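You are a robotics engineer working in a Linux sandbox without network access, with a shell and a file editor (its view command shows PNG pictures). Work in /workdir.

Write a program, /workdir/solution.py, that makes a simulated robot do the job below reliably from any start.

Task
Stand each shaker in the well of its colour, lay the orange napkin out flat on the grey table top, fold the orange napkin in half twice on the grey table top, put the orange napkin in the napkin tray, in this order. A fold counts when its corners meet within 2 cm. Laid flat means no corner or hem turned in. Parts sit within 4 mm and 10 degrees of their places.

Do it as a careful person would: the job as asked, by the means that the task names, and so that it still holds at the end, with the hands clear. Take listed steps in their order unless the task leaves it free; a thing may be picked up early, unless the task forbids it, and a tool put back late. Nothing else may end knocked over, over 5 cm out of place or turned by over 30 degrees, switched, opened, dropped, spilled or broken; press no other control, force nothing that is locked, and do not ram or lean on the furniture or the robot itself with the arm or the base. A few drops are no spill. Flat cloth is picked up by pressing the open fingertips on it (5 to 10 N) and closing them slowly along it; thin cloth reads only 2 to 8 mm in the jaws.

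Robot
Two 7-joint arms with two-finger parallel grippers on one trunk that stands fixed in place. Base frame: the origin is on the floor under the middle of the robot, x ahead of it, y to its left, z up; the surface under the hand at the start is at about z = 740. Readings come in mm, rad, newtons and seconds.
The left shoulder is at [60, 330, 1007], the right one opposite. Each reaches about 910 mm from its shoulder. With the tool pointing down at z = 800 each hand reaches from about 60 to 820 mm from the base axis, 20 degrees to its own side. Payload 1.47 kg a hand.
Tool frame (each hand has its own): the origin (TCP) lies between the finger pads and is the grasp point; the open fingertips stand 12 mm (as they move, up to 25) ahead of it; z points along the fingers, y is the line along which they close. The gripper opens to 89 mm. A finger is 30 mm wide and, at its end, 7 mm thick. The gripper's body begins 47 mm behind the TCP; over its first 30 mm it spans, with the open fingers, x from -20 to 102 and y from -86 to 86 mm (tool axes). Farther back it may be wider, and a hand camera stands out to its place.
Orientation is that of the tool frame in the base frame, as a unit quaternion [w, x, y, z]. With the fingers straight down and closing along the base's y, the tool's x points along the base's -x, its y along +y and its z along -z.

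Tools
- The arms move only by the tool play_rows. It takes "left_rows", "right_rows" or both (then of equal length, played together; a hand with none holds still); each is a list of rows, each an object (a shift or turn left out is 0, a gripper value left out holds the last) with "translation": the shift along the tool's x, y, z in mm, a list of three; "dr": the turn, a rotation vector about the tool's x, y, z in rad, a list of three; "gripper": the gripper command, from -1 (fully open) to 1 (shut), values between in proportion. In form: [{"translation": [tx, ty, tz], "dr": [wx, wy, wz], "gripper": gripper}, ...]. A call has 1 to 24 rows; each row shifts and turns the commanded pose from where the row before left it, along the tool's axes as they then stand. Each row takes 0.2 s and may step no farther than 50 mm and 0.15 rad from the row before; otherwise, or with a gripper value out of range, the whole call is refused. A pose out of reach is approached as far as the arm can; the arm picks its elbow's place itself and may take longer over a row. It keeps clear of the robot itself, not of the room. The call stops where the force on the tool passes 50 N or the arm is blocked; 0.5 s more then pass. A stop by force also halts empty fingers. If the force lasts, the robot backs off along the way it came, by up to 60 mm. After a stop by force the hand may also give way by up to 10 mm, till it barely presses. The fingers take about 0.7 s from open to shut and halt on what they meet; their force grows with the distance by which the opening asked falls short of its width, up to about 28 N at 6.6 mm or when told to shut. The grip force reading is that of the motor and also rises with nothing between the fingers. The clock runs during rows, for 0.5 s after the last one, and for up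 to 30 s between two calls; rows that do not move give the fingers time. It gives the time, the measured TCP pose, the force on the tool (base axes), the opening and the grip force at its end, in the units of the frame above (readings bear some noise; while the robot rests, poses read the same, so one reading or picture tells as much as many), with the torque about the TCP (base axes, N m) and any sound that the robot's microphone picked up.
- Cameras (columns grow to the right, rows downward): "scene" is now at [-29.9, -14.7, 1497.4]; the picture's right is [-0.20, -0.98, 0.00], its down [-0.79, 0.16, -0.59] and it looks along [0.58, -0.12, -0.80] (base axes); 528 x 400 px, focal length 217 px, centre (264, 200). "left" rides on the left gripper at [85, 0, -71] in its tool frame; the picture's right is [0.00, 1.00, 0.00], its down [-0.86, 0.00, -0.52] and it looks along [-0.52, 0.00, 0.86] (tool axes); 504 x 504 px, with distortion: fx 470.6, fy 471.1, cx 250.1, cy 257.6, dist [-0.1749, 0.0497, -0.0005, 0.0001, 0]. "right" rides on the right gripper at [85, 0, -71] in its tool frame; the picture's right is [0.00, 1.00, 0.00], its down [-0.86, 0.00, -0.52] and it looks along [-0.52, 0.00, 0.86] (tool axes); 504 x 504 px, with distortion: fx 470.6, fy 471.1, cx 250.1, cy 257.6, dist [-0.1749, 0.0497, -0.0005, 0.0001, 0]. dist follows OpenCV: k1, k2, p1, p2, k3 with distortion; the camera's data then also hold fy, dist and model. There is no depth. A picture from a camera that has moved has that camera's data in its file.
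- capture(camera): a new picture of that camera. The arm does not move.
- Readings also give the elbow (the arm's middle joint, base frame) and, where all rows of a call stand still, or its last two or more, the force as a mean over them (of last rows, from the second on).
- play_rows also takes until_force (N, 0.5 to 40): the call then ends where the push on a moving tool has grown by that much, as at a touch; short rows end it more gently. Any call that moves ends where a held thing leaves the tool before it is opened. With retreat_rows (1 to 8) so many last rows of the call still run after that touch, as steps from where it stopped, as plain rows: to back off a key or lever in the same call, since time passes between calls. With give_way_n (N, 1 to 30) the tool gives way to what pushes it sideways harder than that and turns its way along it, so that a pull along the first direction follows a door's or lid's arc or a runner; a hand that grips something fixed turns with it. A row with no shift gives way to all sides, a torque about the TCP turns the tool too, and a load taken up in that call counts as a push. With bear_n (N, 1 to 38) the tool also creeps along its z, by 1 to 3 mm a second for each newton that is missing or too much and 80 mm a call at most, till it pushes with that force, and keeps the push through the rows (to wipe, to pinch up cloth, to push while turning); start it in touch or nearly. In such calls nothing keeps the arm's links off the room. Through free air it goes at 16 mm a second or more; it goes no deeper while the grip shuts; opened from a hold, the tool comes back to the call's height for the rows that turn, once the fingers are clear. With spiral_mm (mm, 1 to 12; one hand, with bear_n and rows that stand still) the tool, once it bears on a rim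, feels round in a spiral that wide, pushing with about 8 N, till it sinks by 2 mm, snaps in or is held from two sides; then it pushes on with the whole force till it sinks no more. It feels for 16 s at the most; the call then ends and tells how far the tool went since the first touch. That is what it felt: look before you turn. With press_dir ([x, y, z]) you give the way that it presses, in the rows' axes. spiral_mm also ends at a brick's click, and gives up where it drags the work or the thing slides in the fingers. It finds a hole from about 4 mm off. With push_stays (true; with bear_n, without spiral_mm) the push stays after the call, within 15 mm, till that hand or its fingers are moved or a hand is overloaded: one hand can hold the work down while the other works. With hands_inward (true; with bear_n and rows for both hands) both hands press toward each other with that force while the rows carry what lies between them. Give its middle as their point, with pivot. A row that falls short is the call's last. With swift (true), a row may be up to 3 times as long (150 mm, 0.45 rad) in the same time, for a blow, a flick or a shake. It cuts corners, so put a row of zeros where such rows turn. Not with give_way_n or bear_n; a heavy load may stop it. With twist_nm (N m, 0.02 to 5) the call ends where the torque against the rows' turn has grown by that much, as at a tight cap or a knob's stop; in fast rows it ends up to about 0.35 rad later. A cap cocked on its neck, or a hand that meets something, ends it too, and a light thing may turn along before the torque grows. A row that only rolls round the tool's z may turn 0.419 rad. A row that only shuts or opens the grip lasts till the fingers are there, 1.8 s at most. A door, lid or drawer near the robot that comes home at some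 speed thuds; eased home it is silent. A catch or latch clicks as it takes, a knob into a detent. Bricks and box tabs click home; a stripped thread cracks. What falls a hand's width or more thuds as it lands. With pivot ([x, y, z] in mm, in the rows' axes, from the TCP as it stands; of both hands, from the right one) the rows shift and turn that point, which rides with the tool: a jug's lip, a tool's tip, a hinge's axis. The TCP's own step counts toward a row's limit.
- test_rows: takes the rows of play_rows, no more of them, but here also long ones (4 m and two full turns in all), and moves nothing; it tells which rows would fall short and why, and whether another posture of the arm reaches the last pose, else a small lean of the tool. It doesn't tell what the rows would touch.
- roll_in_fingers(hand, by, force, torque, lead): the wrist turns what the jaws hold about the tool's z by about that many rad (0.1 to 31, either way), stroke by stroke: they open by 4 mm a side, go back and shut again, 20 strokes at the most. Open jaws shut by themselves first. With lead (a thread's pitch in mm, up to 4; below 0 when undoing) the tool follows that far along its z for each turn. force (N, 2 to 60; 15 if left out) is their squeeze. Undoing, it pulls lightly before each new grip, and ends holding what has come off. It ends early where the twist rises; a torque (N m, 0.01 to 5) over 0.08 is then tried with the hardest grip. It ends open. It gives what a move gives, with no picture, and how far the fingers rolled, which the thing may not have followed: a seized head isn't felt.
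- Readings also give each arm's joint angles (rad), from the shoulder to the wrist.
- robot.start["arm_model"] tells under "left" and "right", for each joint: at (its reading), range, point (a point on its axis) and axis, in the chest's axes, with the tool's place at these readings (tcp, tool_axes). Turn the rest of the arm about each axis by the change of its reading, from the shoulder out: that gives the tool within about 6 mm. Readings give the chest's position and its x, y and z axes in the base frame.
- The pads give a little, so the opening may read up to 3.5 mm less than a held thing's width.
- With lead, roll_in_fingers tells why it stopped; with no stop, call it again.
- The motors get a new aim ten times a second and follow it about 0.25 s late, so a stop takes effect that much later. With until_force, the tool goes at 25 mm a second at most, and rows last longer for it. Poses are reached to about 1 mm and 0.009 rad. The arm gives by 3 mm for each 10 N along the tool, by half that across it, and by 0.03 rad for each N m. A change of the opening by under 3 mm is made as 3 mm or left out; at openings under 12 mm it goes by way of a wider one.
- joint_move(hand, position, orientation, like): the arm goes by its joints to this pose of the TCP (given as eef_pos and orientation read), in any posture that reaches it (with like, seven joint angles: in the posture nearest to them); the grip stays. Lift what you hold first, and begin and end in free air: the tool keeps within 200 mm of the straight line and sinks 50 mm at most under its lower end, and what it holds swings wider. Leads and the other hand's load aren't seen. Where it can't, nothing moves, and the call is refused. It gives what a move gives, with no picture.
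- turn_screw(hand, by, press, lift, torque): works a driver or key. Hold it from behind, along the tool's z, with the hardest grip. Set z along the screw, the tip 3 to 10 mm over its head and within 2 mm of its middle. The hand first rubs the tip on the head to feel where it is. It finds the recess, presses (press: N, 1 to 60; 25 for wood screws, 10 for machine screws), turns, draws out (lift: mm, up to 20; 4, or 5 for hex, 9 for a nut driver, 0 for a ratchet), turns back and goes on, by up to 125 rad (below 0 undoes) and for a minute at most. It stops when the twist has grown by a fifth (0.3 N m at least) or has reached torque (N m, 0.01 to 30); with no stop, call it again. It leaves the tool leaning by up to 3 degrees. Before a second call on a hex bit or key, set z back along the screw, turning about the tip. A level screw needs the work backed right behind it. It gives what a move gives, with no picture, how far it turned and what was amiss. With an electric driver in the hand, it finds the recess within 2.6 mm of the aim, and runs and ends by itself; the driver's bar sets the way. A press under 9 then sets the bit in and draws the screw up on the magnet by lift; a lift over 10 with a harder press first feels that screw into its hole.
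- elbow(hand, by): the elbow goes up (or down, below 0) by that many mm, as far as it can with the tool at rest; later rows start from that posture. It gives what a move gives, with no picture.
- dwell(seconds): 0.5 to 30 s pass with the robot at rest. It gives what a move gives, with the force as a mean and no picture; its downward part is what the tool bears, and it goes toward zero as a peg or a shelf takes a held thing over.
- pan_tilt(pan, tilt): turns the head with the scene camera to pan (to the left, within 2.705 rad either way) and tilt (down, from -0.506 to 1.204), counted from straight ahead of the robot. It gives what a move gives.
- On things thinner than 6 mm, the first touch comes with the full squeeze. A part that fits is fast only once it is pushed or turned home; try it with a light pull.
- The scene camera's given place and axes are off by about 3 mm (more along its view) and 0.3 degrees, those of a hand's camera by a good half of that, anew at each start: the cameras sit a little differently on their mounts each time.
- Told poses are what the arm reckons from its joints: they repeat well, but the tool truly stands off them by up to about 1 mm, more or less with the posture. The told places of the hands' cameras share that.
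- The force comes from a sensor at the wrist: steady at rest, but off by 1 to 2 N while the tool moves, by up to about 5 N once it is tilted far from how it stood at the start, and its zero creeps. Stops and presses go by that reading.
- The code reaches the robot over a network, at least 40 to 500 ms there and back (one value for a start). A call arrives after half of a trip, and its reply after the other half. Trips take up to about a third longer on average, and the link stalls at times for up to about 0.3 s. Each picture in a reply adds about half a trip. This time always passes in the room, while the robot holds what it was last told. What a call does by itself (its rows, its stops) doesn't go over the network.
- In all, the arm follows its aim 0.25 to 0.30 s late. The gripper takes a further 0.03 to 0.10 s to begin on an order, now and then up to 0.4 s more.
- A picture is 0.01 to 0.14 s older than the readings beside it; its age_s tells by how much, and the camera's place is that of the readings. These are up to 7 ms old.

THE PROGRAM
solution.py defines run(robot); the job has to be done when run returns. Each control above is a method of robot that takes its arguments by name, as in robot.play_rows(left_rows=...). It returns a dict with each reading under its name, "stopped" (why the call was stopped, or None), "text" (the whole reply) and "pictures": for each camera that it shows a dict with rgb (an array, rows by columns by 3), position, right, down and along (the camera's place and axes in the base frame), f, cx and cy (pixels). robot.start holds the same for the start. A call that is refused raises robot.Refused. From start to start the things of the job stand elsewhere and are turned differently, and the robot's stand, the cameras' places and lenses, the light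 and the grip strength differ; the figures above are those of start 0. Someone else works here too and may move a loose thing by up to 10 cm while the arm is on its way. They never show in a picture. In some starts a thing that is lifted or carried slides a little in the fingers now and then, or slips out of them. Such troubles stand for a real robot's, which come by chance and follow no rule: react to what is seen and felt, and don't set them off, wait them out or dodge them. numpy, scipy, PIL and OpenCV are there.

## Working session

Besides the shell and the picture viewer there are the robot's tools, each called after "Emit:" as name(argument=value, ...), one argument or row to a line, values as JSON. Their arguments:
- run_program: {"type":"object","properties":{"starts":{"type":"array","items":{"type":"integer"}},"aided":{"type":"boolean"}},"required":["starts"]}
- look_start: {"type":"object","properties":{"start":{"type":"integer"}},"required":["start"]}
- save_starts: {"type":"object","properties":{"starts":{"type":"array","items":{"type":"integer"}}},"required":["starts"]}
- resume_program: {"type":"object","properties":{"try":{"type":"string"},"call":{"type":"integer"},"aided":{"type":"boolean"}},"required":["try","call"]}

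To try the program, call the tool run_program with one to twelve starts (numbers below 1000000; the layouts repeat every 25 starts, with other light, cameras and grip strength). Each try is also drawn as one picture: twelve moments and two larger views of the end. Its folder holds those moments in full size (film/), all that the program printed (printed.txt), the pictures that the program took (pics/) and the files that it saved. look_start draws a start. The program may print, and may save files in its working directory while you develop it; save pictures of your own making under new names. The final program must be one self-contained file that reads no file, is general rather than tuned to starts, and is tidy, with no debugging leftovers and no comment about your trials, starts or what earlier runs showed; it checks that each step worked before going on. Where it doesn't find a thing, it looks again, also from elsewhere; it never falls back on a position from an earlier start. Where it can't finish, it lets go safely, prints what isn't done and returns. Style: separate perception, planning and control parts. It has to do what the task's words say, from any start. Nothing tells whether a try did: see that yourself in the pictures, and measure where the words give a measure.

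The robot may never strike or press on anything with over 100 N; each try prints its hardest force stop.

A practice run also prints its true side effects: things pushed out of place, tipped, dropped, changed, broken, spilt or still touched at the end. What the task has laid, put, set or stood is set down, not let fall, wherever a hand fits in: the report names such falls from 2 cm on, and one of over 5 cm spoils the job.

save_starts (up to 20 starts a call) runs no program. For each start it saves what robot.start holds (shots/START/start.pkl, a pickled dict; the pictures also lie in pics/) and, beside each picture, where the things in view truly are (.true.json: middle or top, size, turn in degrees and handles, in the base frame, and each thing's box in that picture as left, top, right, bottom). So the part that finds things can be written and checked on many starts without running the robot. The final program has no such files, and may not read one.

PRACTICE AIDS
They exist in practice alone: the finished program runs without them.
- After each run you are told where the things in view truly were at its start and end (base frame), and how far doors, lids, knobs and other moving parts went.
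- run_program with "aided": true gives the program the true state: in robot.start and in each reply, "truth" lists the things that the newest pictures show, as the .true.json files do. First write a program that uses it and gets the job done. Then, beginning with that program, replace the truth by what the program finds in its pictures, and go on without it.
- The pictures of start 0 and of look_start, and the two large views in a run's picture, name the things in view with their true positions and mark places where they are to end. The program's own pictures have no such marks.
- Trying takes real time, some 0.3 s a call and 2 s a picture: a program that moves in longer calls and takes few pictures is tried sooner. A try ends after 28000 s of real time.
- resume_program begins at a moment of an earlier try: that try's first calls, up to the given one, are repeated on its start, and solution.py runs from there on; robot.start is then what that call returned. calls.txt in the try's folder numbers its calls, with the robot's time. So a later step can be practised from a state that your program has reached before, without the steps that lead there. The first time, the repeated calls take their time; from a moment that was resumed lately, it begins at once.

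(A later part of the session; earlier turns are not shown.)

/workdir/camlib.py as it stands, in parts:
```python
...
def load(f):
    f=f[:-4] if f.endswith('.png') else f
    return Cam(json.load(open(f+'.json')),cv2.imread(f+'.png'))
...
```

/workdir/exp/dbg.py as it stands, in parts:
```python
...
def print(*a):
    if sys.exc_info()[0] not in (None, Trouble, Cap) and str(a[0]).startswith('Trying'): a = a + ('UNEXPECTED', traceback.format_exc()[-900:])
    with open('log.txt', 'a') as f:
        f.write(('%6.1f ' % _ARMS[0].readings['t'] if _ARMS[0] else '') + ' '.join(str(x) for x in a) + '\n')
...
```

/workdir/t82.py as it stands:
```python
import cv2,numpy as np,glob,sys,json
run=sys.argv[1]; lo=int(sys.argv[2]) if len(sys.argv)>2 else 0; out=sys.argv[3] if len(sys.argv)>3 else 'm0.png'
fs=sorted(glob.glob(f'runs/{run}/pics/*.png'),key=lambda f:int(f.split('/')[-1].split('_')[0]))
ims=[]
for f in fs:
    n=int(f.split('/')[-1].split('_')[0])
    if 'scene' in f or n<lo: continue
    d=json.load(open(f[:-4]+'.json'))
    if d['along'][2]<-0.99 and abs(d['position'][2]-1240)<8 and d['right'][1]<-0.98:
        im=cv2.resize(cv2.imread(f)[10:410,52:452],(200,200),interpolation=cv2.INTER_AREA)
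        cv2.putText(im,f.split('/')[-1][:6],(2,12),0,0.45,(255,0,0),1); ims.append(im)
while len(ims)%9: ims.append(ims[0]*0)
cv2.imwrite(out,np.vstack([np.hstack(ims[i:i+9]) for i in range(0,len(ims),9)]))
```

Emit:
run_program(
  starts=[126,127,129,130,132,133,135,136,138,140,141,144],
)

```text
start 126: the program ran to its end; ended at 977 s after 524 calls; force stops 0; side effects: none; picture: runs/087_start126/film.png
truly, at the start (base frame, mm): cruet stand middle [817.0, -14.0, 751.0], turned 105.0 degrees; paprika shaker middle [675.0, -195.0, 772.0], turned -58.0 degrees; garlic shaker middle [471.0, -95.0, 772.0], turned 173.0 degrees; parsley shaker middle [412.0, 44.0, 772.0], turned -62.0 degrees; pepper shaker middle [517.0, -167.0, 772.0], turned -38.0 degrees; sea salt shaker middle [566.0, -36.0, 772.0], turned -143.0 degrees; orange napkin middle [370.0, -376.0, 753.0], its own corners [[298.0, -302.0, 741.0], [289.0, -447.0, 743.0], [497.0, -477.0, 749.0], [439.0, -286.0, 741.0]], 47% lying open; grey table top top [580.0, 175.0, 740.0], turned 90.0 degrees; napkin tray top [598.0, -349.0, 745.0], turned -93.0 degrees; napkin tray middle [598.0, -349.0, 752.0], turned -93.0 degrees; teal t-shirt middle [491.0, 310.0, 742.0], its own corners (two of the hem, then the upper outer ends) [[260.0, 143.0, 742.0], [260.0, 476.0, 742.0], [606.0, 562.0, 743.0], [606.0, 58.0, 743.0]], the middle of its top edge [694.0, 310.0, 742.0], 100% lying open
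truly, at the end (base frame, mm): cruet stand middle [817.0, -14.0, 751.0], turned 105.0 degrees; paprika shaker middle [847.0, -122.0, 780.0], turned -55.0 degrees; garlic shaker middle [833.0, -68.0, 780.0], turned 162.0 degrees; parsley shaker middle [818.0, -13.0, 780.0], turned -86.0 degrees; pepper shaker middle [802.0, 39.0, 780.0], turned -84.0 degrees; sea salt shaker middle [788.0, 94.0, 780.0], turned -165.0 degrees; orange napkin middle [594.0, -353.0, 749.0], its own corners [[527.0, -294.0, 746.0], [538.0, -285.0, 752.0], [534.0, -284.0, 749.0], [531.0, -288.0, 749.0]], 26% lying open; grey table top top [580.0, 175.0, 740.0], turned 90.0 degrees; napkin tray top [598.0, -349.0, 745.0], turned -93.0 degrees; teal t-shirt middle [491.0, 310.0, 742.0], its own corners (two of the hem, then the upper outer ends) [[260.0, 143.0, 742.0], [260.0, 476.0, 742.0], [606.0, 562.0, 743.0], [606.0, 58.0, 743.0]], the middle of its top edge [694.0, 310.0, 742.0], 100% lying open; napkin tray middle [598.0, -349.0, 752.0], turned -93.0 degrees
Trying again: the black shaker has slipped in the fingers

start 127: the program ran to its end; ended at 531 s after 313 calls; force stops 0; side effects: none; picture: runs/087_start127/film.png
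truly, at the start (base frame, mm): cruet stand middle [673.0, -102.0, 751.0], turned -91.0 degrees; paprika shaker middle [475.0, 7.0, 772.0], turned -10.0 degrees; garlic shaker middle [466.0, -67.0, 772.0], turned 72.0 degrees; parsley shaker middle [473.0, -139.0, 772.0], turned -88.0 degrees; pepper shaker middle [772.0, -175.0, 772.0], turned 21.0 degrees; sea salt shaker middle [578.0, -206.0, 772.0], turned -91.0 degrees; orange napkin middle [344.0, -351.0, 756.0], its own corners [[287.0, -282.0, 742.0], [277.0, -430.0, 743.0], [402.0, -436.0, 741.0], [391.0, -257.0, 741.0]], 36% lying open; grey table top top [580.0, 175.0, 740.0], turned 90.0 degrees; napkin tray top [590.0, -370.0, 745.0], turned -90.0 degrees; napkin tray middle [590.0, -370.0, 752.0], turned -90.0 degrees; thumb nut middle [535.0, -715.0, 748.0], turned 90.0 degrees; thumb nut middle [595.0, -715.0, 748.0], turned 90.0 degrees; teal t-shirt middle [491.0, 310.0, 742.0], its own corners (two of the hem, then the upper outer ends) [[260.0, 143.0, 742.0], [260.0, 476.0, 742.0], [606.0, 562.0, 743.0], [606.0, 58.0, 743.0]], the middle of its top edge [694.0, 310.0, 742.0], 100% lying open
truly, at the end (base frame, mm): cruet stand middle [673.0, -102.0, 751.0], turned -91.0 degrees; paprika shaker middle [674.0, 9.0, 780.0], turned 7.0 degrees; garlic shaker middle [674.0, -46.0, 780.0], turned 94.0 degrees; parsley shaker middle [672.0, -102.0, 780.0], turned -52.0 degrees; pepper shaker middle [673.0, -158.0, 780.0], turned 74.0 degrees; sea salt shaker middle [671.0, -215.0, 780.0], turned -44.0 degrees; orange napkin middle [586.0, -371.0, 748.0], its own corners [[518.0, -311.0, 746.0], [516.0, -311.0, 749.0], [518.0, -319.0, 756.0], [519.0, -309.0, 746.0]], 26% lying open; grey table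 top top [580.0, 175.0, 740.0], turned 90.0 degrees; napkin tray top [590.0, -370.0, 745.0], turned -90.0 degrees; teal t-shirt middle [491.0, 310.0, 742.0], its own corners (two of the hem, then the upper outer ends) [[260.0, 143.0, 742.0], [260.0, 476.0, 742.0], [606.0, 562.0, 743.0], [606.0, 58.0, 743.0]], the middle of its top edge [694.0, 310.0, 742.0], 100% lying open; napkin tray middle [590.0, -370.0, 752.0], turned -90.0 degrees

start 129: the program ran to its end; ended at 1424 s after 958 calls; force stops 0; side effects: none; picture: runs/087_start129/film.png
truly, at the start (base frame, mm): cruet stand middle [767.0, -34.0, 751.0], turned -141.0 degrees; paprika shaker middle [447.0, -149.0, 772.0], turned 135.0 degrees; garlic shaker middle [537.0, 18.0, 772.0], turned 117.0 degrees; parsley shaker middle [599.0, 4.0, 772.0], turned -92.0 degrees; pepper shaker middle [730.0, -185.0, 772.0], turned -109.0 degrees; sea salt shaker middle [504.0, -79.0, 772.0], turned 24.0 degrees; orange napkin middle [334.0, -374.0, 755.0], its own corners [[297.0, -309.0, 741.0], [283.0, -445.0, 742.0], [393.0, -457.0, 741.0], [381.0, -258.0, 741.0]], 37% lying open; grey table top top [580.0, 175.0, 740.0], turned 90.0 degrees; napkin tray top [590.0, -370.0, 745.0], turned -90.0 degrees; napkin tray middle [590.0, -370.0, 752.0], turned -90.0 degrees
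truly, at the end (base frame, mm): cruet stand middle [764.0, -41.0, 751.0], turned -140.0 degrees; paprika shaker middle [851.0, 31.0, 780.0], turned 166.0 degrees; garlic shaker middle [807.0, -4.0, 780.0], turned 133.0 degrees; parsley shaker middle [764.0, -40.0, 780.0], turned -91.0 degrees; pepper shaker middle [720.0, -77.0, 780.0], turned -102.0 degrees; sea salt shaker middle [592.0, -119.0, 772.0], turned 32.0 degrees; orange napkin middle [334.0, -374.0, 755.0], its own corners [[297.0, -309.0, 741.0], [283.0, -445.0, 742.0], [393.0, -457.0, 741.0], [381.0, -258.0, 741.0]], 37% lying open; grey table top top [580.0, 175.0, 740.0], turned 90.0 degrees; napkin tray top [590.0, -370.0, 745.0], turned -90.0 degrees; teal t-shirt middle [491.0, 310.0, 742.0], its own corners (two of the hem, then the upper outer ends) [[259.0, 144.0, 742.0], [259.0, 477.0, 742.0], [606.0, 563.0, 743.0], [606.0, 58.0, 743.0]], the middle of its top edge [694.0, 310.0, 742.0], 100% lying open; napkin tray middle [590.0, -370.0, 752.0], turned -90.0 degrees
Trying again: the black well is not where it was
Not done: stand each shaker in its well; make room for the napkin; lay the napkin flat, fold it twice and put it in the tray; see that the stand is in its place and the shakers in their wells

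start 130: the program ran to its end; ended at 719 s after 451 calls; force stops 0; side effects: none; picture: runs/087_start130/film.png
truly, at the start (base frame, mm): cruet stand middle [729.0, -102.0, 751.0], turned -72.0 degrees; paprika shaker middle [466.0, 26.0, 772.0], turned 47.0 degrees; garlic shaker middle [541.0, -43.0, 772.0], turned -102.0 degrees; parsley shaker middle [533.0, 45.0, 772.0], turned -88.0 degrees; pepper shaker middle [444.0, -219.0, 772.0], turned 9.0 degrees; sea salt shaker middle [607.0, -13.0, 772.0], turned -79.0 degrees; orange napkin middle [377.0, -345.0, 755.0], its own corners [[311.0, -257.0, 741.0], [293.0, -422.0, 743.0], [419.0, -440.0, 745.0], [465.0, -257.0, 743.0]], 40% lying open; grey table top top [580.0, 175.0, 740.0], turned 90.0 degrees; napkin tray top [590.0, -370.0, 745.0], turned -90.0 degrees; napkin tray middle [590.0, -370.0, 752.0], turned -90.0 degrees; teal t-shirt middle [491.0, 310.0, 742.0], its own corners (two of the hem, then the upper outer ends) [[260.0, 143.0, 742.0], [260.0, 476.0, 742.0], [606.0, 562.0, 743.0], [606.0, 58.0, 743.0]], the middle of its top edge [694.0, 310.0, 742.0], 100% lying open
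truly, at the end (base frame, mm): cruet stand middle [729.0, -102.0, 751.0], turned -72.0 degrees; paprika shaker middle [695.0, 4.0, 780.0], turned -151.0 degrees; garlic shaker middle [712.0, -50.0, 780.0], turned -104.0 degrees; parsley shaker middle [728.0, -102.0, 780.0], turned -46.0 degrees; pepper shaker middle [746.0, -155.0, 780.0], turned -57.0 degrees; sea salt shaker middle [763.0, -208.0, 780.0], turned -99.0 degrees; orange napkin middle [582.0, -373.0, 748.0], its own corners [[511.0, -311.0, 749.0], [521.0, -311.0, 749.0], [522.0, -311.0, 760.0], [509.0, -317.0, 746.0]], 27% lying open; grey table top top [580.0, 175.0, 740.0], turned 90.0 degrees; napkin tray top [590.0, -370.0, 745.0], turned -90.0 degrees; teal t-shirt middle [491.0, 310.0, 742.0], its own corners (two of the hem, then the upper outer ends) [[260.0, 143.0, 742.0], [260.0, 476.0, 742.0], [606.0, 562.0, 743.0], [606.0, 58.0, 743.0]], the middle of its top edge [694.0, 310.0, 742.0], 100% lying open; napkin tray middle [590.0, -370.0, 752.0], turned -90.0 degrees
Trying again: the red shaker has slipped in the fingers
Trying again: the red shaker is not in the fingers
Trying again: the red shaker has slipped in the fingers

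start 132: the program ran to its end; ended at 968 s after 636 calls; force stops 0; side effects: none; picture: runs/087_start132/film.png
truly, at the start (base frame, mm): cruet stand middle [785.0, -49.0, 751.0], turned -111.0 degrees; paprika shaker middle [618.0, -140.0, 772.0], turned 135.0 degrees; garlic shaker middle [466.0, 61.0, 772.0], turned 63.0 degrees; parsley shaker middle [444.0, -216.0, 772.0], turned -76.0 degrees; pepper shaker middle [556.0, -6.0, 772.0], turned 98.0 degrees; sea salt shaker middle [458.0, -113.0, 772.0], turned 107.0 degrees; orange napkin middle [341.0, -363.0, 755.0], its own corners [[277.0, -290.0, 741.0], [285.0, -437.0, 742.0], [418.0, -443.0, 741.0], [396.0, -261.0, 741.0]], 38% lying open; grey table top top [580.0, 175.0, 740.0], turned 90.0 degrees; napkin tray top [613.0, -339.0, 745.0], turned -93.0 degrees; teal t-shirt middle [491.0, 310.0, 742.0], its own corners (two of the hem, then the upper outer ends) [[259.0, 144.0, 742.0], [259.0, 477.0, 742.0], [606.0, 563.0, 743.0], [606.0, 58.0, 743.0]], the middle of its top edge [694.0, 310.0, 742.0], 100% lying open; napkin tray middle [613.0, -339.0, 752.0], turned -93.0 degrees
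truly, at the end (base frame, mm): cruet stand middle [786.0, -49.0, 751.0], turned -111.0 degrees; paprika shaker middle [617.0, -31.0, 772.0], turned 153.0 degrees; garlic shaker middle [806.0, 4.0, 780.0], turned 73.0 degrees; parsley shaker middle [786.0, -49.0, 780.0], turned -41.0 degrees; pepper shaker middle [767.0, -102.0, 780.0], turned 113.0 degrees; sea salt shaker middle [747.0, -154.0, 780.0], turned 123.0 degrees; orange napkin middle [341.0, -363.0, 755.0], its own corners [[277.0, -290.0, 741.0], [285.0, -437.0, 742.0], [418.0, -443.0, 741.0], [396.0, -261.0, 741.0]], 38% lying open; grey table top top [580.0, 175.0, 740.0], turned 90.0 degrees; napkin tray top [613.0, -339.0, 745.0], turned -93.0 degrees; teal t-shirt middle [491.0, 310.0, 742.0], its own corners (two of the hem, then the upper outer ends) [[259.0, 144.0, 742.0], [259.0, 477.0, 742.0], [606.0, 563.0, 743.0], [606.0, 58.0, 743.0]], the middle of its top edge [694.0, 310.0, 742.0], 100% lying open
Trying again: the red shaker is not where it stood
Not done: stand each shaker in its well; make room for the napkin; lay the napkin flat, fold it twice and put it in the tray; see that the stand is in its place and the shakers in their wells

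start 133: the program ran to its end; ended at 3374 s after 1783 calls; force stops 0; side effects: none; picture: runs/087_start133/film.png
truly, at the start (base frame, mm): cruet stand middle [731.0, -108.0, 751.0], turned -89.0 degrees; paprika shaker middle [835.0, 47.0, 772.0], turned 73.0 degrees; garlic shaker middle [525.0, -190.0, 772.0], turned 99.0 degrees; parsley shaker middle [554.0, 44.0, 772.0], turned -7.0 degrees; pepper shaker middle [593.0, -205.0, 772.0], turned -55.0 degrees; sea salt shaker middle [493.0, -56.0, 772.0], turned 16.0 degrees; orange napkin middle [414.0, -328.0, 755.0], its own corners [[353.0, -253.0, 741.0], [361.0, -400.0, 742.0], [493.0, -409.0, 741.0], [452.0, -224.0, 741.0]], 39% lying open; grey table top top [630.0, 175.0, 740.0], turned 90.0 degrees; napkin tray top [640.0, -370.0, 745.0], turned -90.0 degrees; teal t-shirt middle [541.0, 310.0, 742.0], its own corners (two of the hem, then the upper outer ends) [[309.0, 144.0, 742.0], [309.0, 477.0, 742.0], [656.0, 563.0, 743.0], [656.0, 58.0, 743.0]], the middle of its top edge [744.0, 310.0, 742.0], 100% lying open
truly, at the end (base frame, mm): cruet stand middle [731.0, -108.0, 751.0], turned -88.0 degrees; paprika shaker middle [728.0, 5.0, 780.0], turned 67.0 degrees; garlic shaker middle [731.0, -52.0, 780.0], turned 154.0 degrees; parsley shaker middle [732.0, -107.0, 780.0], turned 29.0 degrees; pepper shaker middle [734.0, -164.0, 780.0], turned -5.0 degrees; sea salt shaker middle [735.0, -221.0, 780.0], turned 44.0 degrees; orange napkin middle [448.0, -107.0, 741.0], its own corners [[589.0, -243.0, 741.0], [315.0, -244.0, 749.0], [309.0, 29.0, 741.0], [578.0, 28.0, 747.0]], 100% lying open; grey table top top [630.0, 175.0, 740.0], turned 90.0 degrees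; napkin tray top [640.0, -370.0, 745.0], turned -90.0 degrees; teal t-shirt middle [541.0, 310.0, 742.0], its own corners (two of the hem, then the upper outer ends) [[309.0, 144.0, 742.0], [309.0, 477.0, 742.0], [656.0, 563.0, 743.0], [656.0, 58.0, 743.0]], the middle of its top edge [744.0, 310.0, 742.0], 100% lying open
Trying again: the napkin's corner cannot be taken where it now lies
Trying again: the napkin has been moved
Trying again: the left hand has fallen short with the napkin: None
Trying again: the left hand has fallen short with the napkin: None
Trying again: the left hand has fallen short with the napkin: None
Trying again: the left hand has fallen short with the napkin: None
Trying again: the napkin has been moved
Not done: lay the napkin flat, fold it twice and put it in the tray; see that the stand is in its place and the shakers in their wells

start 135: the program ran to its end; ended at 811 s after 475 calls; force stops 0; side effects: none; picture: runs/087_start135/film.png
truly, at the start (base frame, mm): cruet stand middle [685.0, -105.0, 751.0], turned -90.0 degrees; paprika shaker middle [591.0, -53.0, 772.0], turned 24.0 degrees; garlic shaker middle [579.0, -165.0, 772.0], turned -176.0 degrees; parsley shaker middle [394.0, 26.0, 772.0], turned -80.0 degrees; pepper shaker middle [784.0, -173.0, 772.0], turned -140.0 degrees; sea salt shaker middle [548.0, 14.0, 772.0], turned 78.0 degrees; orange napkin middle [366.0, -367.0, 754.0], its own corners [[311.0, -281.0, 741.0], [287.0, -435.0, 743.0], [441.0, -467.0, 741.0], [421.0, -270.0, 741.0]], 42% lying open; grey table top top [580.0, 175.0, 740.0], turned 90.0 degrees; napkin tray top [590.0, -370.0, 745.0], turned -90.0 degrees; napkin tray middle [590.0, -370.0, 752.0], turned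 -90.0 degrees; thumb nut middle [535.0, -715.0, 748.0], turned 90.0 degrees; thumb nut middle [595.0, -715.0, 748.0], turned 90.0 degrees; teal t-shirt middle [491.0, 310.0, 742.0], its own corners (two of the hem, then the upper outer ends) [[260.0, 143.0, 742.0], [260.0, 476.0, 742.0], [606.0, 562.0, 743.0], [606.0, 58.0, 743.0]], the middle of its top edge [694.0, 310.0, 742.0], 100% lying open
truly, at the end (base frame, mm): cruet stand middle [685.0, -105.0, 751.0], turned -90.0 degrees; paprika shaker middle [684.0, 8.0, 780.0], turned 19.0 degrees; garlic shaker middle [685.0, -49.0, 780.0], turned -129.0 degrees; parsley shaker middle [684.0, -106.0, 780.0], turned -57.0 degrees; pepper shaker middle [684.0, -161.0, 780.0], turned -83.0 degrees; sea salt shaker middle [686.0, -218.0, 780.0], turned 99.0 degrees; orange napkin middle [598.0, -365.0, 748.0], its own corners [[542.0, -293.0, 746.0], [541.0, -293.0, 751.0], [543.0, -305.0, 757.0], [541.0, -294.0, 746.0]], 27% lying open; grey table top top [580.0, 175.0, 740.0], turned 90.0 degrees; napkin tray top [590.0, -370.0, 745.0], turned -90.0 degrees; teal t-shirt middle [491.0, 310.0, 742.0], its own corners (two of the hem, then the upper outer ends) [[260.0, 143.0, 742.0], [260.0, 476.0, 742.0], [606.0, 562.0, 743.0], [606.0, 58.0, 743.0]], the middle of its top edge [694.0, 310.0, 742.0], 100% lying open; napkin tray middle [590.0, -370.0, 752.0], turned -90.0 degrees
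Trying again: the red shaker has slipped in the fingers
Trying again: the red shaker has slipped in the fingers

start 136: the program ran to its end; ended at 689 s after 362 calls; force stops 0; side effects: none; picture: runs/087_start136/film.png
truly, at the start (base frame, mm): cruet stand middle [687.0, -94.0, 751.0], turned -92.0 degrees; paprika shaker middle [546.0, -92.0, 772.0], turned 19.0 degrees; garlic shaker middle [477.0, -152.0, 772.0], turned -160.0 degrees; parsley shaker middle [847.0, 10.0, 772.0], turned 87.0 degrees; pepper shaker middle [818.0, -173.0, 772.0], turned 37.0 degrees; sea salt shaker middle [598.0, 17.0, 772.0], turned -41.0 degrees; orange napkin middle [352.0, -380.0, 755.0], its own corners [[316.0, -278.0, 741.0], [263.0, -427.0, 742.0], [409.0, -487.0, 741.0], [401.0, -292.0, 743.0]], 39% lying open; grey table top top [580.0, 175.0, 740.0], turned 90.0 degrees; napkin tray top [590.0, -370.0, 745.0], turned -90.0 degrees; napkin tray middle [590.0, -370.0, 752.0], turned -90.0 degrees; teal t-shirt middle [491.0, 310.0, 742.0], its own corners (two of the hem, then the upper outer ends) [[259.0, 144.0, 742.0], [259.0, 477.0, 742.0], [606.0, 563.0, 743.0], [606.0, 58.0, 743.0]], the middle of its top edge [694.0, 310.0, 742.0], 100% lying open
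truly, at the end (base frame, mm): cruet stand middle [687.0, -93.0, 751.0], turned -92.0 degrees; paprika shaker middle [691.0, 18.0, 780.0], turned 21.0 degrees; garlic shaker middle [690.0, -38.0, 780.0], turned -118.0 degrees; parsley shaker middle [688.0, -93.0, 780.0], turned 135.0 degrees; pepper shaker middle [685.0, -149.0, 780.0], turned 86.0 degrees; sea salt shaker middle [684.0, -206.0, 780.0], turned -17.0 degrees; orange napkin middle [584.0, -350.0, 747.0], its own corners [[522.0, -279.0, 748.0], [529.0, -281.0, 748.0], [525.0, -290.0, 754.0], [522.0, -281.0, 746.0]], 26% lying open; grey table top top [580.0, 175.0, 740.0], turned 90.0 degrees; napkin tray top [590.0, -370.0, 745.0], turned -90.0 degrees; teal t-shirt middle [491.0, 310.0, 742.0], its own corners (two of the hem, then the upper outer ends) [[259.0, 144.0, 742.0], [259.0, 477.0, 742.0], [606.0, 563.0, 743.0], [606.0, 58.0, 743.0]], the middle of its top edge [694.0, 310.0, 742.0], 100% lying open; napkin tray middle [590.0, -370.0, 752.0], turned -90.0 degrees
Trying again: the blue shaker has slipped in the fingers
Trying again: the napkin has been moved

start 138: the program ran to its end; ended at 642 s after 344 calls; force stops 0; side effects: none; picture: runs/087_start138/film.png
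truly, at the start (base frame, mm): cruet stand middle [666.0, -106.0, 751.0], turned -89.0 degrees; paprika shaker middle [597.0, -65.0, 772.0], turned 80.0 degrees; garlic shaker middle [850.0, -23.0, 772.0], turned -172.0 degrees; parsley shaker middle [552.0, -5.0, 772.0], turned -111.0 degrees; pepper shaker middle [538.0, -84.0, 772.0], turned 167.0 degrees; sea salt shaker middle [530.0, -156.0, 772.0], turned -71.0 degrees; orange napkin middle [321.0, -336.0, 754.0], its own corners [[287.0, -253.0, 741.0], [248.0, -407.0, 743.0], [388.0, -432.0, 741.0], [374.0, -232.0, 741.0]], 41% lying open; grey table top top [580.0, 175.0, 740.0], turned 90.0 degrees; napkin tray top [590.0, -370.0, 745.0], turned -90.0 degrees; teal t-shirt middle [491.0, 310.0, 742.0], its own corners (two of the hem, then the upper outer ends) [[259.0, 144.0, 742.0], [259.0, 477.0, 742.0], [606.0, 563.0, 743.0], [606.0, 58.0, 743.0]], the middle of its top edge [694.0, 310.0, 742.0], 100% lying open; napkin tray middle [590.0, -370.0, 752.0], turned -90.0 degrees
truly, at the end (base frame, mm): cruet stand middle [666.0, -106.0, 751.0], turned -89.0 degrees; paprika shaker middle [665.0, 7.0, 780.0], turned 84.0 degrees; garlic shaker middle [666.0, -51.0, 780.0], turned -108.0 degrees; parsley shaker middle [666.0, -106.0, 780.0], turned -75.0 degrees; pepper shaker middle [667.0, -162.0, 780.0], turned -156.0 degrees; sea salt shaker middle [668.0, -218.0, 780.0], turned -21.0 degrees; orange napkin middle [592.0, -369.0, 748.0], its own corners [[527.0, -305.0, 746.0], [530.0, -302.0, 746.0], [532.0, -308.0, 753.0], [527.0, -307.0, 746.0]], 26% lying open; grey table top top [580.0, 175.0, 740.0], turned 90.0 degrees; napkin tray top [590.0, -370.0, 745.0], turned -90.0 degrees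; teal t-shirt middle [491.0, 310.0, 742.0], its own corners (two of the hem, then the upper outer ends) [[259.0, 144.0, 742.0], [259.0, 477.0, 742.0], [606.0, 563.0, 742.0], [606.0, 58.0, 742.0]], the middle of its top edge [694.0, 310.0, 742.0], 100% lying open; napkin tray middle [590.0, -370.0, 752.0], turned -90.0 degrees
Trying again: the fingers get no hold on the folded napkin

start 140: the program ran to its end; ended at 672 s after 329 calls; force stops 0; side effects: none; picture: runs/087_start140/film.png
truly, at the start (base frame, mm): cruet stand middle [798.0, -27.0, 751.0], turned -78.0 degrees; paprika shaker middle [464.0, 8.0, 772.0], turned 76.0 degrees; garlic shaker middle [484.0, -54.0, 772.0], turned -36.0 degrees; parsley shaker middle [693.0, -147.0, 772.0], turned 38.0 degrees; pepper shaker middle [596.0, -107.0, 772.0], turned 129.0 degrees; sea salt shaker middle [634.0, 21.0, 772.0], turned 114.0 degrees; orange napkin middle [352.0, -369.0, 755.0], its own corners [[284.0, -275.0, 741.0], [269.0, -435.0, 743.0], [406.0, -472.0, 741.0], [417.0, -303.0, 741.0]], 39% lying open; grey table top top [580.0, 175.0, 740.0], turned 90.0 degrees; napkin tray top [698.0, -356.0, 745.0], turned -100.0 degrees
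truly, at the end (base frame, mm): cruet stand middle [798.0, -27.0, 751.0], turned -78.0 degrees; paprika shaker middle [775.0, 82.0, 780.0], turned 66.0 degrees; garlic shaker middle [786.0, 28.0, 780.0], turned -56.0 degrees; parsley shaker middle [799.0, -26.0, 780.0], turned 44.0 degrees; pepper shaker middle [810.0, -81.0, 780.0], turned 124.0 degrees; sea salt shaker middle [824.0, -136.0, 780.0], turned 94.0 degrees; orange napkin middle [688.0, -353.0, 748.0], its own corners [[631.0, -282.0, 746.0], [633.0, -281.0, 749.0], [635.0, -287.0, 761.0], [630.0, -285.0, 746.0]], 27% lying open; grey table top top [580.0, 175.0, 740.0], turned 90.0 degrees; napkin tray top [698.0, -356.0, 745.0], turned -100.0 degrees; teal t-shirt middle [491.0, 310.0, 742.0], its own corners (two of the hem, then the upper outer ends) [[259.0, 144.0, 742.0], [259.0, 477.0, 742.0], [606.0, 563.0, 743.0], [606.0, 58.0, 743.0]], the middle of its top edge [694.0, 310.0, 742.0], 100% lying open
Trying again: the fingers get no hold on the folded napkin

start 141: the program ran to its end; ended at 524 s after 294 calls; force stops 0; side effects: none; picture: runs/087_start141/film.png
truly, at the start (base frame, mm): cruet stand middle [688.0, -75.0, 751.0], turned -90.0 degrees; paprika shaker middle [482.0, 6.0, 772.0], turned 89.0 degrees; garlic shaker middle [479.0, -66.0, 772.0], turned -61.0 degrees; parsley shaker middle [851.0, -48.0, 772.0], turned 121.0 degrees; pepper shaker middle [610.0, -199.0, 772.0], turned 66.0 degrees; sea salt shaker middle [552.0, -107.0, 772.0], turned 142.0 degrees; orange napkin middle [329.0, -333.0, 756.0], its own corners [[268.0, -252.0, 741.0], [253.0, -412.0, 743.0], [388.0, -419.0, 741.0], [376.0, -207.0, 741.0]], 41% lying open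; grey table top top [580.0, 175.0, 740.0], turned 90.0 degrees; napkin tray top [590.0, -370.0, 745.0], turned -90.0 degrees; napkin tray middle [590.0, -370.0, 752.0], turned -90.0 degrees; teal t-shirt middle [491.0, 310.0, 742.0], its own corners (two of the hem, then the upper outer ends) [[259.0, 144.0, 742.0], [259.0, 477.0, 742.0], [606.0, 563.0, 743.0], [606.0, 58.0, 743.0]], the middle of its top edge [694.0, 310.0, 742.0], 100% lying open
truly, at the end (base frame, mm): cruet stand middle [688.0, -75.0, 751.0], turned -90.0 degrees; paprika shaker middle [689.0, 37.0, 780.0], turned 61.0 degrees; garlic shaker middle [689.0, -18.0, 780.0], turned -76.0 degrees; parsley shaker middle [689.0, -75.0, 780.0], turned 173.0 degrees; pepper shaker middle [689.0, -130.0, 780.0], turned 123.0 degrees; sea salt shaker middle [689.0, -187.0, 780.0], turned -179.0 degrees; orange napkin middle [593.0, -369.0, 748.0], its own corners [[535.0, -302.0, 747.0], [532.0, -301.0, 747.0], [530.0, -309.0, 757.0], [531.0, -302.0, 746.0]], 26% lying open; grey table top top [580.0, 175.0, 740.0], turned 90.0 degrees; napkin tray top [590.0, -370.0, 745.0], turned -90.0 degrees; teal t-shirt middle [491.0, 310.0, 742.0], its own corners (two of the hem, then the upper outer ends) [[259.0, 144.0, 742.0], [259.0, 477.0, 742.0], [606.0, 563.0, 743.0], [606.0, 58.0, 743.0]], the middle of its top edge [694.0, 310.0, 742.0], 100% lying open; napkin tray middle [590.0, -370.0, 752.0], turned -90.0 degrees

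start 144: the program ran to its end; ended at 499 s after 287 calls; force stops 0; side effects: none; picture: runs/087_start144/film.png
truly, at the start (base frame, mm): cruet stand middle [747.0, -105.0, 751.0], turned -113.0 degrees; paprika shaker middle [447.0, -182.0, 772.0], turned -81.0 degrees; garlic shaker middle [620.0, -218.0, 772.0], turned -92.0 degrees; parsley shaker middle [591.0, -151.0, 772.0], turned -142.0 degrees; pepper shaker middle [564.0, -23.0, 772.0], turned 127.0 degrees; sea salt shaker middle [525.0, -91.0, 772.0], turned -77.0 degrees; orange napkin middle [357.0, -342.0, 756.0], its own corners [[309.0, -245.0, 741.0], [271.0, -398.0, 743.0], [394.0, -450.0, 741.0], [438.0, -270.0, 741.0]], 39% lying open; grey table top top [580.0, 175.0, 740.0], turned 90.0 degrees; napkin tray top [590.0, -370.0, 745.0], turned -90.0 degrees; napkin tray middle [590.0, -370.0, 752.0], turned -90.0 degrees; teal t-shirt middle [491.0, 310.0, 742.0], its own corners (two of the hem, then the upper outer ends) [[260.0, 143.0, 742.0], [260.0, 476.0, 742.0], [606.0, 562.0, 743.0], [606.0, 58.0, 743.0]], the middle of its top edge [694.0, 310.0, 742.0], 100% lying open
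truly, at the end (base frame, mm): cruet stand middle [747.0, -105.0, 751.0], turned -113.0 degrees; paprika shaker middle [792.0, -2.0, 780.0], turned -78.0 degrees; garlic shaker middle [770.0, -54.0, 780.0], turned -61.0 degrees; parsley shaker middle [747.0, -105.0, 780.0], turned -123.0 degrees; pepper shaker middle [725.0, -157.0, 780.0], turned 140.0 degrees; sea salt shaker middle [704.0, -208.0, 780.0], turned -62.0 degrees; orange napkin middle [592.0, -369.0, 748.0], its own corners [[528.0, -305.0, 746.0], [531.0, -304.0, 750.0], [530.0, -309.0, 760.0], [526.0, -306.0, 746.0]], 26% lying open; grey table top top [580.0, 175.0, 740.0], turned 90.0 degrees; napkin tray top [590.0, -370.0, 745.0], turned -90.0 degrees; teal t-shirt middle [491.0, 310.0, 742.0], its own corners (two of the hem, then the upper outer ends) [[260.0, 143.0, 742.0], [260.0, 476.0, 742.0], [606.0, 562.0, 743.0], [606.0, 58.0, 743.0]], the middle of its top edge [694.0, 310.0, 742.0], 100% lying open; napkin tray middle [590.0, -370.0, 752.0], turned -90.0 degrees
```

```bash
cd /workdir; cat src/d_plan.py | sed -n 78,330p
```

```text
@lru_cache(maxsize=None)
def gripper_points(gap):
    """Points on the gripper's surface in the tool frame."""
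    clouds = []
    for low, high in gripper_boxes(gap):
        step = 6.0 if high[2] > -48 and high[1] - low[1] < 40 else 14.0
        cloud = np.stack(np.meshgrid(*[np.linspace(a, b, int((b - a) / step) + 2) for a, b in zip(low, high)]), -1)
        cloud = cloud.reshape(-1, 3)
        clouds.append(cloud[(np.isclose(cloud, low) | np.isclose(cloud, high)).any(1) & (cloud[:, 2] > -170)])
    return np.vstack(clouds)


def gripper_clearance(world, position, frame, gap, skip=()):
    return world.clearance(position + gripper_points(gap) @ frame.T, skip)


def reach_margin(hand, position, frame):
    """How much farther the arm could stretch at this pose."""
    to_shoulder = SHOULDERS[hand] - (position - WRIST_TO_TCP * frame[:, 2])
    along = to_shoulder @ frame[:, 2]
    return ARM_LENGTH - math.hypot(along, norm(to_shoulder - along * frame[:, 2]) - WRIST_OFFSET)


def outward_yaw(hand, xy):
    return azimuth(np.asarray(xy)[:2] - SHOULDERS[hand][:2])


def pose_cost(world, hand, position, frame, gap, skip, rise):
    """How awkward a pose is that is approached from above; infinite if it is out of reach or too tight."""
    margin = min(reach_margin(hand, position + lift * UP, frame) for lift in (0.0, rise))
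    if margin < 8.0:
        return math.inf
    room = gripper_clearance(world, position, frame, gap, skip)
    if room < 1.0:
        return math.inf
    swing = wrap(azimuth(frame[:, 0]) - outward_yaw(hand, position))
    return 0.5 * swing ** 2 + 3.0 * max(0.0, 1 - room / 10.0) ** 2 + 3.0 * max(0.0, 1 - margin / 40.0) ** 2


def shaker_points(centre, axis):
    """Points on a shaker's side."""
    across = unit(np.cross(axis, (0.3, 0.5, 0.7)))
    rim = [SHAKER_RADIUS * turn_matrix(k * math.pi / 6 * axis) @ across for k in range(12)]
    return np.array([centre + share * SHAKER_HEIGHT * axis + point
                     for share in np.linspace(-0.5, 0.5, 5) for point in rim])


def is_free(world, colour, poses, load, gap, room):
    """Whether the gripper and its load, points in the tool frame, keep this room on a way through these poses."""
    points = np.vstack([gripper_points(gap), load])
    for (start, frame), (end, last) in zip(poses, poses[1:]):
        turn = turn_vector(frame.T @ last)
        for share in np.linspace(0, 1, int(norm(end - start) / 10 + norm(turn) * 8) + 2):
            placed = start + share * (end - start) + points @ (frame @ turn_matrix(share * turn)).T
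            if world.clearance(placed, (colour,)) < room:
                return False
    return True


def free_spots(world, near):
    """Bare places within easy reach of both hands, the nearest first."""
    spots = Grid((440, -180), (680, 180), 30.0).xy.reshape(-1, 2)
    spots = [spot for spot in spots[SURVEY_GRID.read(world.bare, spots) > 45.0]
             if norm(spot - world.napkin) > 170.0 and world.clearance(at_height(spot, TABLE_Z)) > 50.0]
    return sorted(spots, key=lambda spot: norm(spot - near))


# ---- standing shakers --------------------------------------------------------------------------------

def best_yaw(world, hand, cap, tilt, gap, skip):
    """The cheapest way to have the fingers round a shaker with its cap here: (cost, yaw)."""
    outward = outward_yaw(hand, cap)
    return min((pose_cost(world, hand, cap - GRASP_DEPTH * UP, tool_frame(yaw, tilt), gap, skip, LOOK_RISE), yaw)
               for yaw in outward + np.radians(np.arange(-70, 71, 10)))


@dataclass
class Transfer:
    """How one hand takes a standing shaker and sets it down."""
    cost: float
    hand: str
    tilt: float
    pick_yaw: float
    place_yaw: float
    target: np.ndarray      # where its cap is to be


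def plan_transfer(world, colour, target):
    """The best transfer of a standing shaker to where its cap shall be, or None."""
    best = None
    for hand, tilt in product(HANDS, TILTS):
        pick_cost, pick_yaw = best_yaw(world, hand, world.standing[colour], tilt, PICK_GAP, (colour,))
        place_cost, place_yaw = best_yaw(world, hand, target, tilt, RELEASE_GAP, (colour,))
        crossing = max(0.0, -SIDES[hand] * (world.standing[colour][1] + target[1]) / 2)
        cost = pick_cost + place_cost + 1.5 * tilt ** 2 + crossing / 100.0
        if cost < (best.cost if best else math.inf):
            best = Transfer(cost, hand, float(tilt), pick_yaw, place_yaw, target)
    return best


def plan_aside(world, colour):
    """A transfer of a standing shaker to a free spot of the table, or None."""
    spots = free_spots(world, world.standing[colour][:2])[:3]
    plans = (plan_transfer(world, colour, at_height(spot, TABLE_Z + SHAKER_HEIGHT)) for spot in spots)
    return next(filter(None, plans), None)


def seated_cap(stand, colour):
    return at_height(well_of(stand, colour), WELL_FLOOR + SHAKER_HEIGHT)


def well_in_reach(stand, colour, margin=16.0):
    cap = seated_cap(stand, colour)
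    return any(reach_margin(hand, cap - GRASP_DEPTH * UP, tool_frame(outward_yaw(hand, cap), TILTS[-1])) > margin
               for hand in HANDS)


def plan_carry(world, colour, start, plan):
    """The lowest free way for a held shaker, as tool poses; the last but one is where its well is looked at."""
    before = plan.target[:2] - LOOK_BACK * heading(plan.place_yaw)
    side = left_of(unit(before - start[:2]))
    yaws = (plan.pick_yaw, (plan.pick_yaw + plan.place_yaw) / 2, plan.place_yaw, plan.place_yaw)
    ways = [[(at_height(xy, level + SHAKER_HEIGHT - GRASP_DEPTH), tool_frame(yaw, plan.tilt)) for xy, yaw in
             zip((start, (start[:2] + before) / 2 + bend * side, before, plan.target), yaws)]
            for level in CARRY_LEVELS for bend in (0, 40, -40, 80, -80)]
    load = shaker_points((GRASP_DEPTH - SHAKER_HEIGHT / 2) * UP, UP) @ tool_frame(0.0, plan.tilt)
    return next((way for way in ways if is_free(world, colour, way, load, 2 * SHAKER_RADIUS, 8.0)), ways[5])


# ---- lying shakers -----------------------------------------------------------------------------------

@dataclass
class Carry:
    """How one hand takes a lying shaker: the first pose is the grasp, the last that at which it is set down."""
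    hand: str
    width: float            # of the shaker between the fingers
    poses: list


def grasp_cost(world, colour, hand, position, frame, width):
    """How awkward a grasp of a lying shaker is; infinite if it cannot be made."""
    swing = wrap(azimuth(frame[:, 0]) - outward_yaw(hand, position))
    if abs(swing) > 2.6 or reach_margin(hand, position, frame) < 20.0:
        return math.inf
    return pose_cost(world, hand, position, frame, min(width + 24.0, WIDE_GAP), (colour,), TRAVEL_Z - position[2])


def lying_carries(world, colour, shaker, hand, grasp, width, tilts, end_height):
    """Free carries from this grasp, each with its spot and its turn; the tool goes from one tilt to the other."""
    position, frame = grasp
    swing = wrap(azimuth(frame[:, 0]) - outward_yaw(hand, position))
    centre = at_height(shaker.centre, shaker.top - SHAKER_RADIUS)
    offset = (centre - position) @ frame
    load = (shaker_points(centre, at_height(heading(shaker.yaw), 0.0)) - position) @ frame
    levels, spots = (TABLE_Z + 62.0, TABLE_Z + 125.0), free_spots(world, EASY_SPOT)[:12]
    for level, spot, aside in product(levels, spots, (0.0, 0.6, -0.6)):
        yaw = outward_yaw(hand, spot) + aside
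        stops = [(at_height(shaker.centre, level), frame),
                 (at_height((shaker.centre + spot) / 2, level), tool_frame(yaw + (swing - aside) / 2, tilts[0] / 2)),
                 (at_height(spot, level), tool_frame(yaw)),
                 (at_height(spot, TABLE_Z + 62.0), tool_frame(yaw, tilts[1])),
                 (at_height(spot, TABLE_Z + end_height), tool_frame(yaw, tilts[1]))]
        poses = [(place - axes @ offset, axes) for place, axes in stops]
        if is_free(world, colour, poses[::-1], load, width, 5.0):
            yield Carry(hand, width, [grasp] + poses), spot, yaw - azimuth(frame[:, 0])


def cap_grasps(world, colour, shaker):
    """The hands that can take a lying shaker from its cap's side, the better first: (cost, hand, grasp)."""
    grasp = at_height(shaker.point(12.0), shaker.top - 4.0), tool_frame(shaker.yaw, LYING_TILT)
    costs = sorted((grasp_cost(world, colour, hand, *grasp, 2 * SHAKER_RADIUS), hand) for hand in HANDS)
    return [(cost, hand, grasp) for cost, hand in costs if cost < math.inf]


def plan_stand_up(world, colour, shaker):
    """The carry that turns a lying shaker upright, or None."""
    tilts = (LYING_TILT, LYING_TILT + math.pi / 2)
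    for _, hand, grasp in cap_grasps(world, colour, shaker):
        for carry, _, _ in lying_carries(world, colour, shaker, hand, grasp, 2 * SHAKER_RADIUS, tilts,
                                         SHAKER_HEIGHT / 2):
            return carry
    return None


def plan_relay(world, colour):
    """The carry that takes a lying shaker anyhow and lays it where it can be turned upright, or None."""
    shaker, grasps = world.lying[colour], []
    for tilt, quarter, hand in product((0.0, 0.35, 0.7), range(4), HANDS):
        frame = tool_frame(shaker.yaw + quarter * math.pi / 2, tilt)
        width = SHAKER_HEIGHT if quarter % 2 else 2 * SHAKER_RADIUS
        grasp = at_height(shaker.centre, shaker.top - SHAKER_RADIUS) - (11.0 + 5.0 * tilt) * frame[:, 2], frame
        cost = grasp_cost(world, colour, hand, *grasp, width) + 2.0 * tilt + quarter % 2
        cost += world.chance.uniform(0.0, 1.0)
        if cost < math.inf:
            grasps.append((cost, hand, grasp, width, (tilt, tilt)))
    for _, *grasp in sorted(grasps, key=lambda option: option[0]):
        for carry, spot, turn in lying_carries(world, colour, shaker, *grasp, SHAKER_RADIUS):
            laid = Slab(spot, shaker.yaw + turn, shaker.size, TABLE_Z + 2 * SHAKER_RADIUS)
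            if any(cost < 2.2 for cost, _, _ in cap_grasps(world, colour, laid)):
                return carry
    return None


# ---- stand -------------------------------------------------------------------------------------------

def stand_and_load(world):
    return ("stand", *(colour for colour, cap in world.standing.items() if world.stand.distance(cap) < 0))


def stand_has_room(world, shift, turn):
    outline = np.vstack([world.stand.moved(share * shift, share * turn).outline() for share in (0.33, 0.66, 1.0)])
    fresh = outline[world.stand.distance(outline) > 20.0]
    return (world.clearance(at_height(outline, TABLE_Z), stand_and_load(world)) > 8.0
            and np.all(SURVEY_GRID.read(world.bare, fresh) > 0.0))


def plan_stand_grip(world, shift, turn):
    """The hand and its two poses that slide the stand by its near end, or None."""
    stand = world.stand
    flip = math.pi * (heading(stand.yaw) @ stand.centre < 0)
    options = []
    for hand, tilt in product(HANDS, TILTS):
        height = TABLE_Z + 4.0 + tip_length(STAND_SIZE[1]) * math.cos(tilt) + 16.0 * math.sin(tilt)
        start, end = ((at_height(slab.centre - (STAND_SIZE[0] / 2 - 12.0) * heading(slab.yaw + flip), height),
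                       tool_frame(slab.yaw + flip, tilt)) for slab in (stand, stand.moved(shift, turn)))
        cost = pose_cost(world, hand, *start, WIDE_GAP, ("stand",), LOOK_RISE)
        cost += pose_cost(world, hand, *end, WIDE_GAP, stand_and_load(world), LOOK_RISE)
        options.append((cost, hand, start, end))
    cost, *grip = min(options, key=lambda option: option[0])
    return grip if cost < math.inf else None


def plan_stand_shift(world):
    """The least (shift, turn) of the stand that brings its empty wells within reach, or None."""
    empty = [colour for colour in COLOURS if not world.is_home(colour)]
    shifts = product(Grid((-120, -100), (20, 100), 10.0).xy.reshape(-1, 2), np.radians(np.arange(-24, 25, 4)))
    for shift, turn in sorted(shifts, key=lambda pair: norm(pair[0]) + 100 * abs(pair[1])):
        moved = world.stand.moved(shift, turn)
        if (all(well_in_reach(moved, colour, 26.0) for colour in empty) and stand_has_room(world, shift, turn)
                and plan_stand_grip(world, shift, turn)):
            return shift, float(turn)
    return None
```

```bash
cd /workdir && python3 t82.py 087_start133 0 m1.png; python3 - <<'E'
import cv2
a=cv2.imread('runs/087_start129/film.png'); b=cv2.imread('runs/087_start132/film.png')
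print(a.shape)
E
cat > t87.py <<'E'
from offl import *
import sys,pickle
for run in ('087_start129','087_start132'):
    fs=sorted(glob.glob(f'runs/{run}/pics/*.png'),key=lambda f:int(f.split('/')[-1].split('_')[0]))
    for f in fs[-60:]:
        d=json.load(open(f[:-4]+'.json')); print(run,f.split('/')[-1],np.round(d['position']))
E
python3 t87.py | grep -v "127[0-9]\.\]\|12[6-9][0-9]\.\]"
```

```text
(1000, 1280, 3)
087_start129 755_right.png [679. -38. 962.]
087_start129 759_right.png [672. -39. 891.]
087_start129 761_right.png [ 690. -112.  941.]
087_start129 770_right.png [732. -95. 970.]
087_start129 783_scene.png [ -29.  -14. 1498.]
087_start129 795_right.png [706.  -8. 961.]
087_start129 799_right.png [701.  -6. 891.]
087_start129 801_right.png [ 688. -113.  939.]
087_start129 810_right.png [731. -94. 969.]
087_start129 823_scene.png [ -29.  -14. 1498.]
087_start129 835_right.png [679. -37. 962.]
087_start129 839_right.png [673. -38. 891.]
087_start129 841_right.png [ 688. -113.  940.]
087_start129 850_right.png [731. -94. 970.]
087_start129 862_scene.png [ -29.  -14. 1498.]
087_start129 874_right.png [706.  -9. 962.]
087_start129 878_right.png [700.  -8. 892.]
087_start129 880_right.png [ 688. -113.  940.]
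087_start129 887_right.png [731. -96. 970.]
087_start129 899_scene.png [ -29.  -14. 1498.]
087_start129 911_right.png [707.  -8. 961.]
087_start129 915_right.png [702.  -8. 892.]
087_start129 917_right.png [ 688. -115.  939.]
087_start129 924_right.png [731. -96. 969.]
087_start129 936_scene.png [ -29.  -14. 1498.]
087_start129 948_right.png [642. -98. 961.]
087_start129 952_right.png [ 643. -101.  892.]
087_start129 954_right.png [ 688. -114.  939.]
087_start129 961_right.png [731. -97. 970.]
087_start129 973_scene.png [ -29.  -14. 1498.]
087_start129 985_right.png [ 673. -165.  961.]
087_start129 989_right.png [ 675. -168.  892.]
087_start129 991_right.png [ 688. -113.  939.]
087_start129 1000_right.png [731. -96. 970.]
087_start132 437_scene.png [ -29.  -12. 1498.]
087_start132 449_right.png [ 554. -128.  961.]
087_start132 462_scene.png [ -29.  -12. 1498.]
087_start132 474_right.png [492. -91. 961.]
087_start132 487_scene.png [ -29.  -12. 1498.]
087_start132 499_right.png [ 555. -160.  962.]
087_start132 512_scene.png [ -29.  -12. 1498.]
087_start132 524_right.png [ 491. -126.  962.]
087_start132 536_scene.png [ -29.  -12. 1498.]
087_start132 548_right.png [546. -61. 962.]
087_start132 560_scene.png [ -29.  -12. 1498.]
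087_start132 572_right.png [617. -98. 961.]
087_start132 584_scene.png [ -29.  -12. 1498.]
087_start132 596_right.png [578. -29. 962.]
087_start132 608_scene.png [ -29.  -12. 1498.]
087_start132 620_right.png [636.  33. 962.]
087_start132 632_scene.png [ -29.  -12. 1498.]
087_start132 644_right.png [699.  -3. 962.]
087_start132 656_scene.png [ -29.  -12. 1498.]
087_start132 668_right.png [728. -66. 962.]
```

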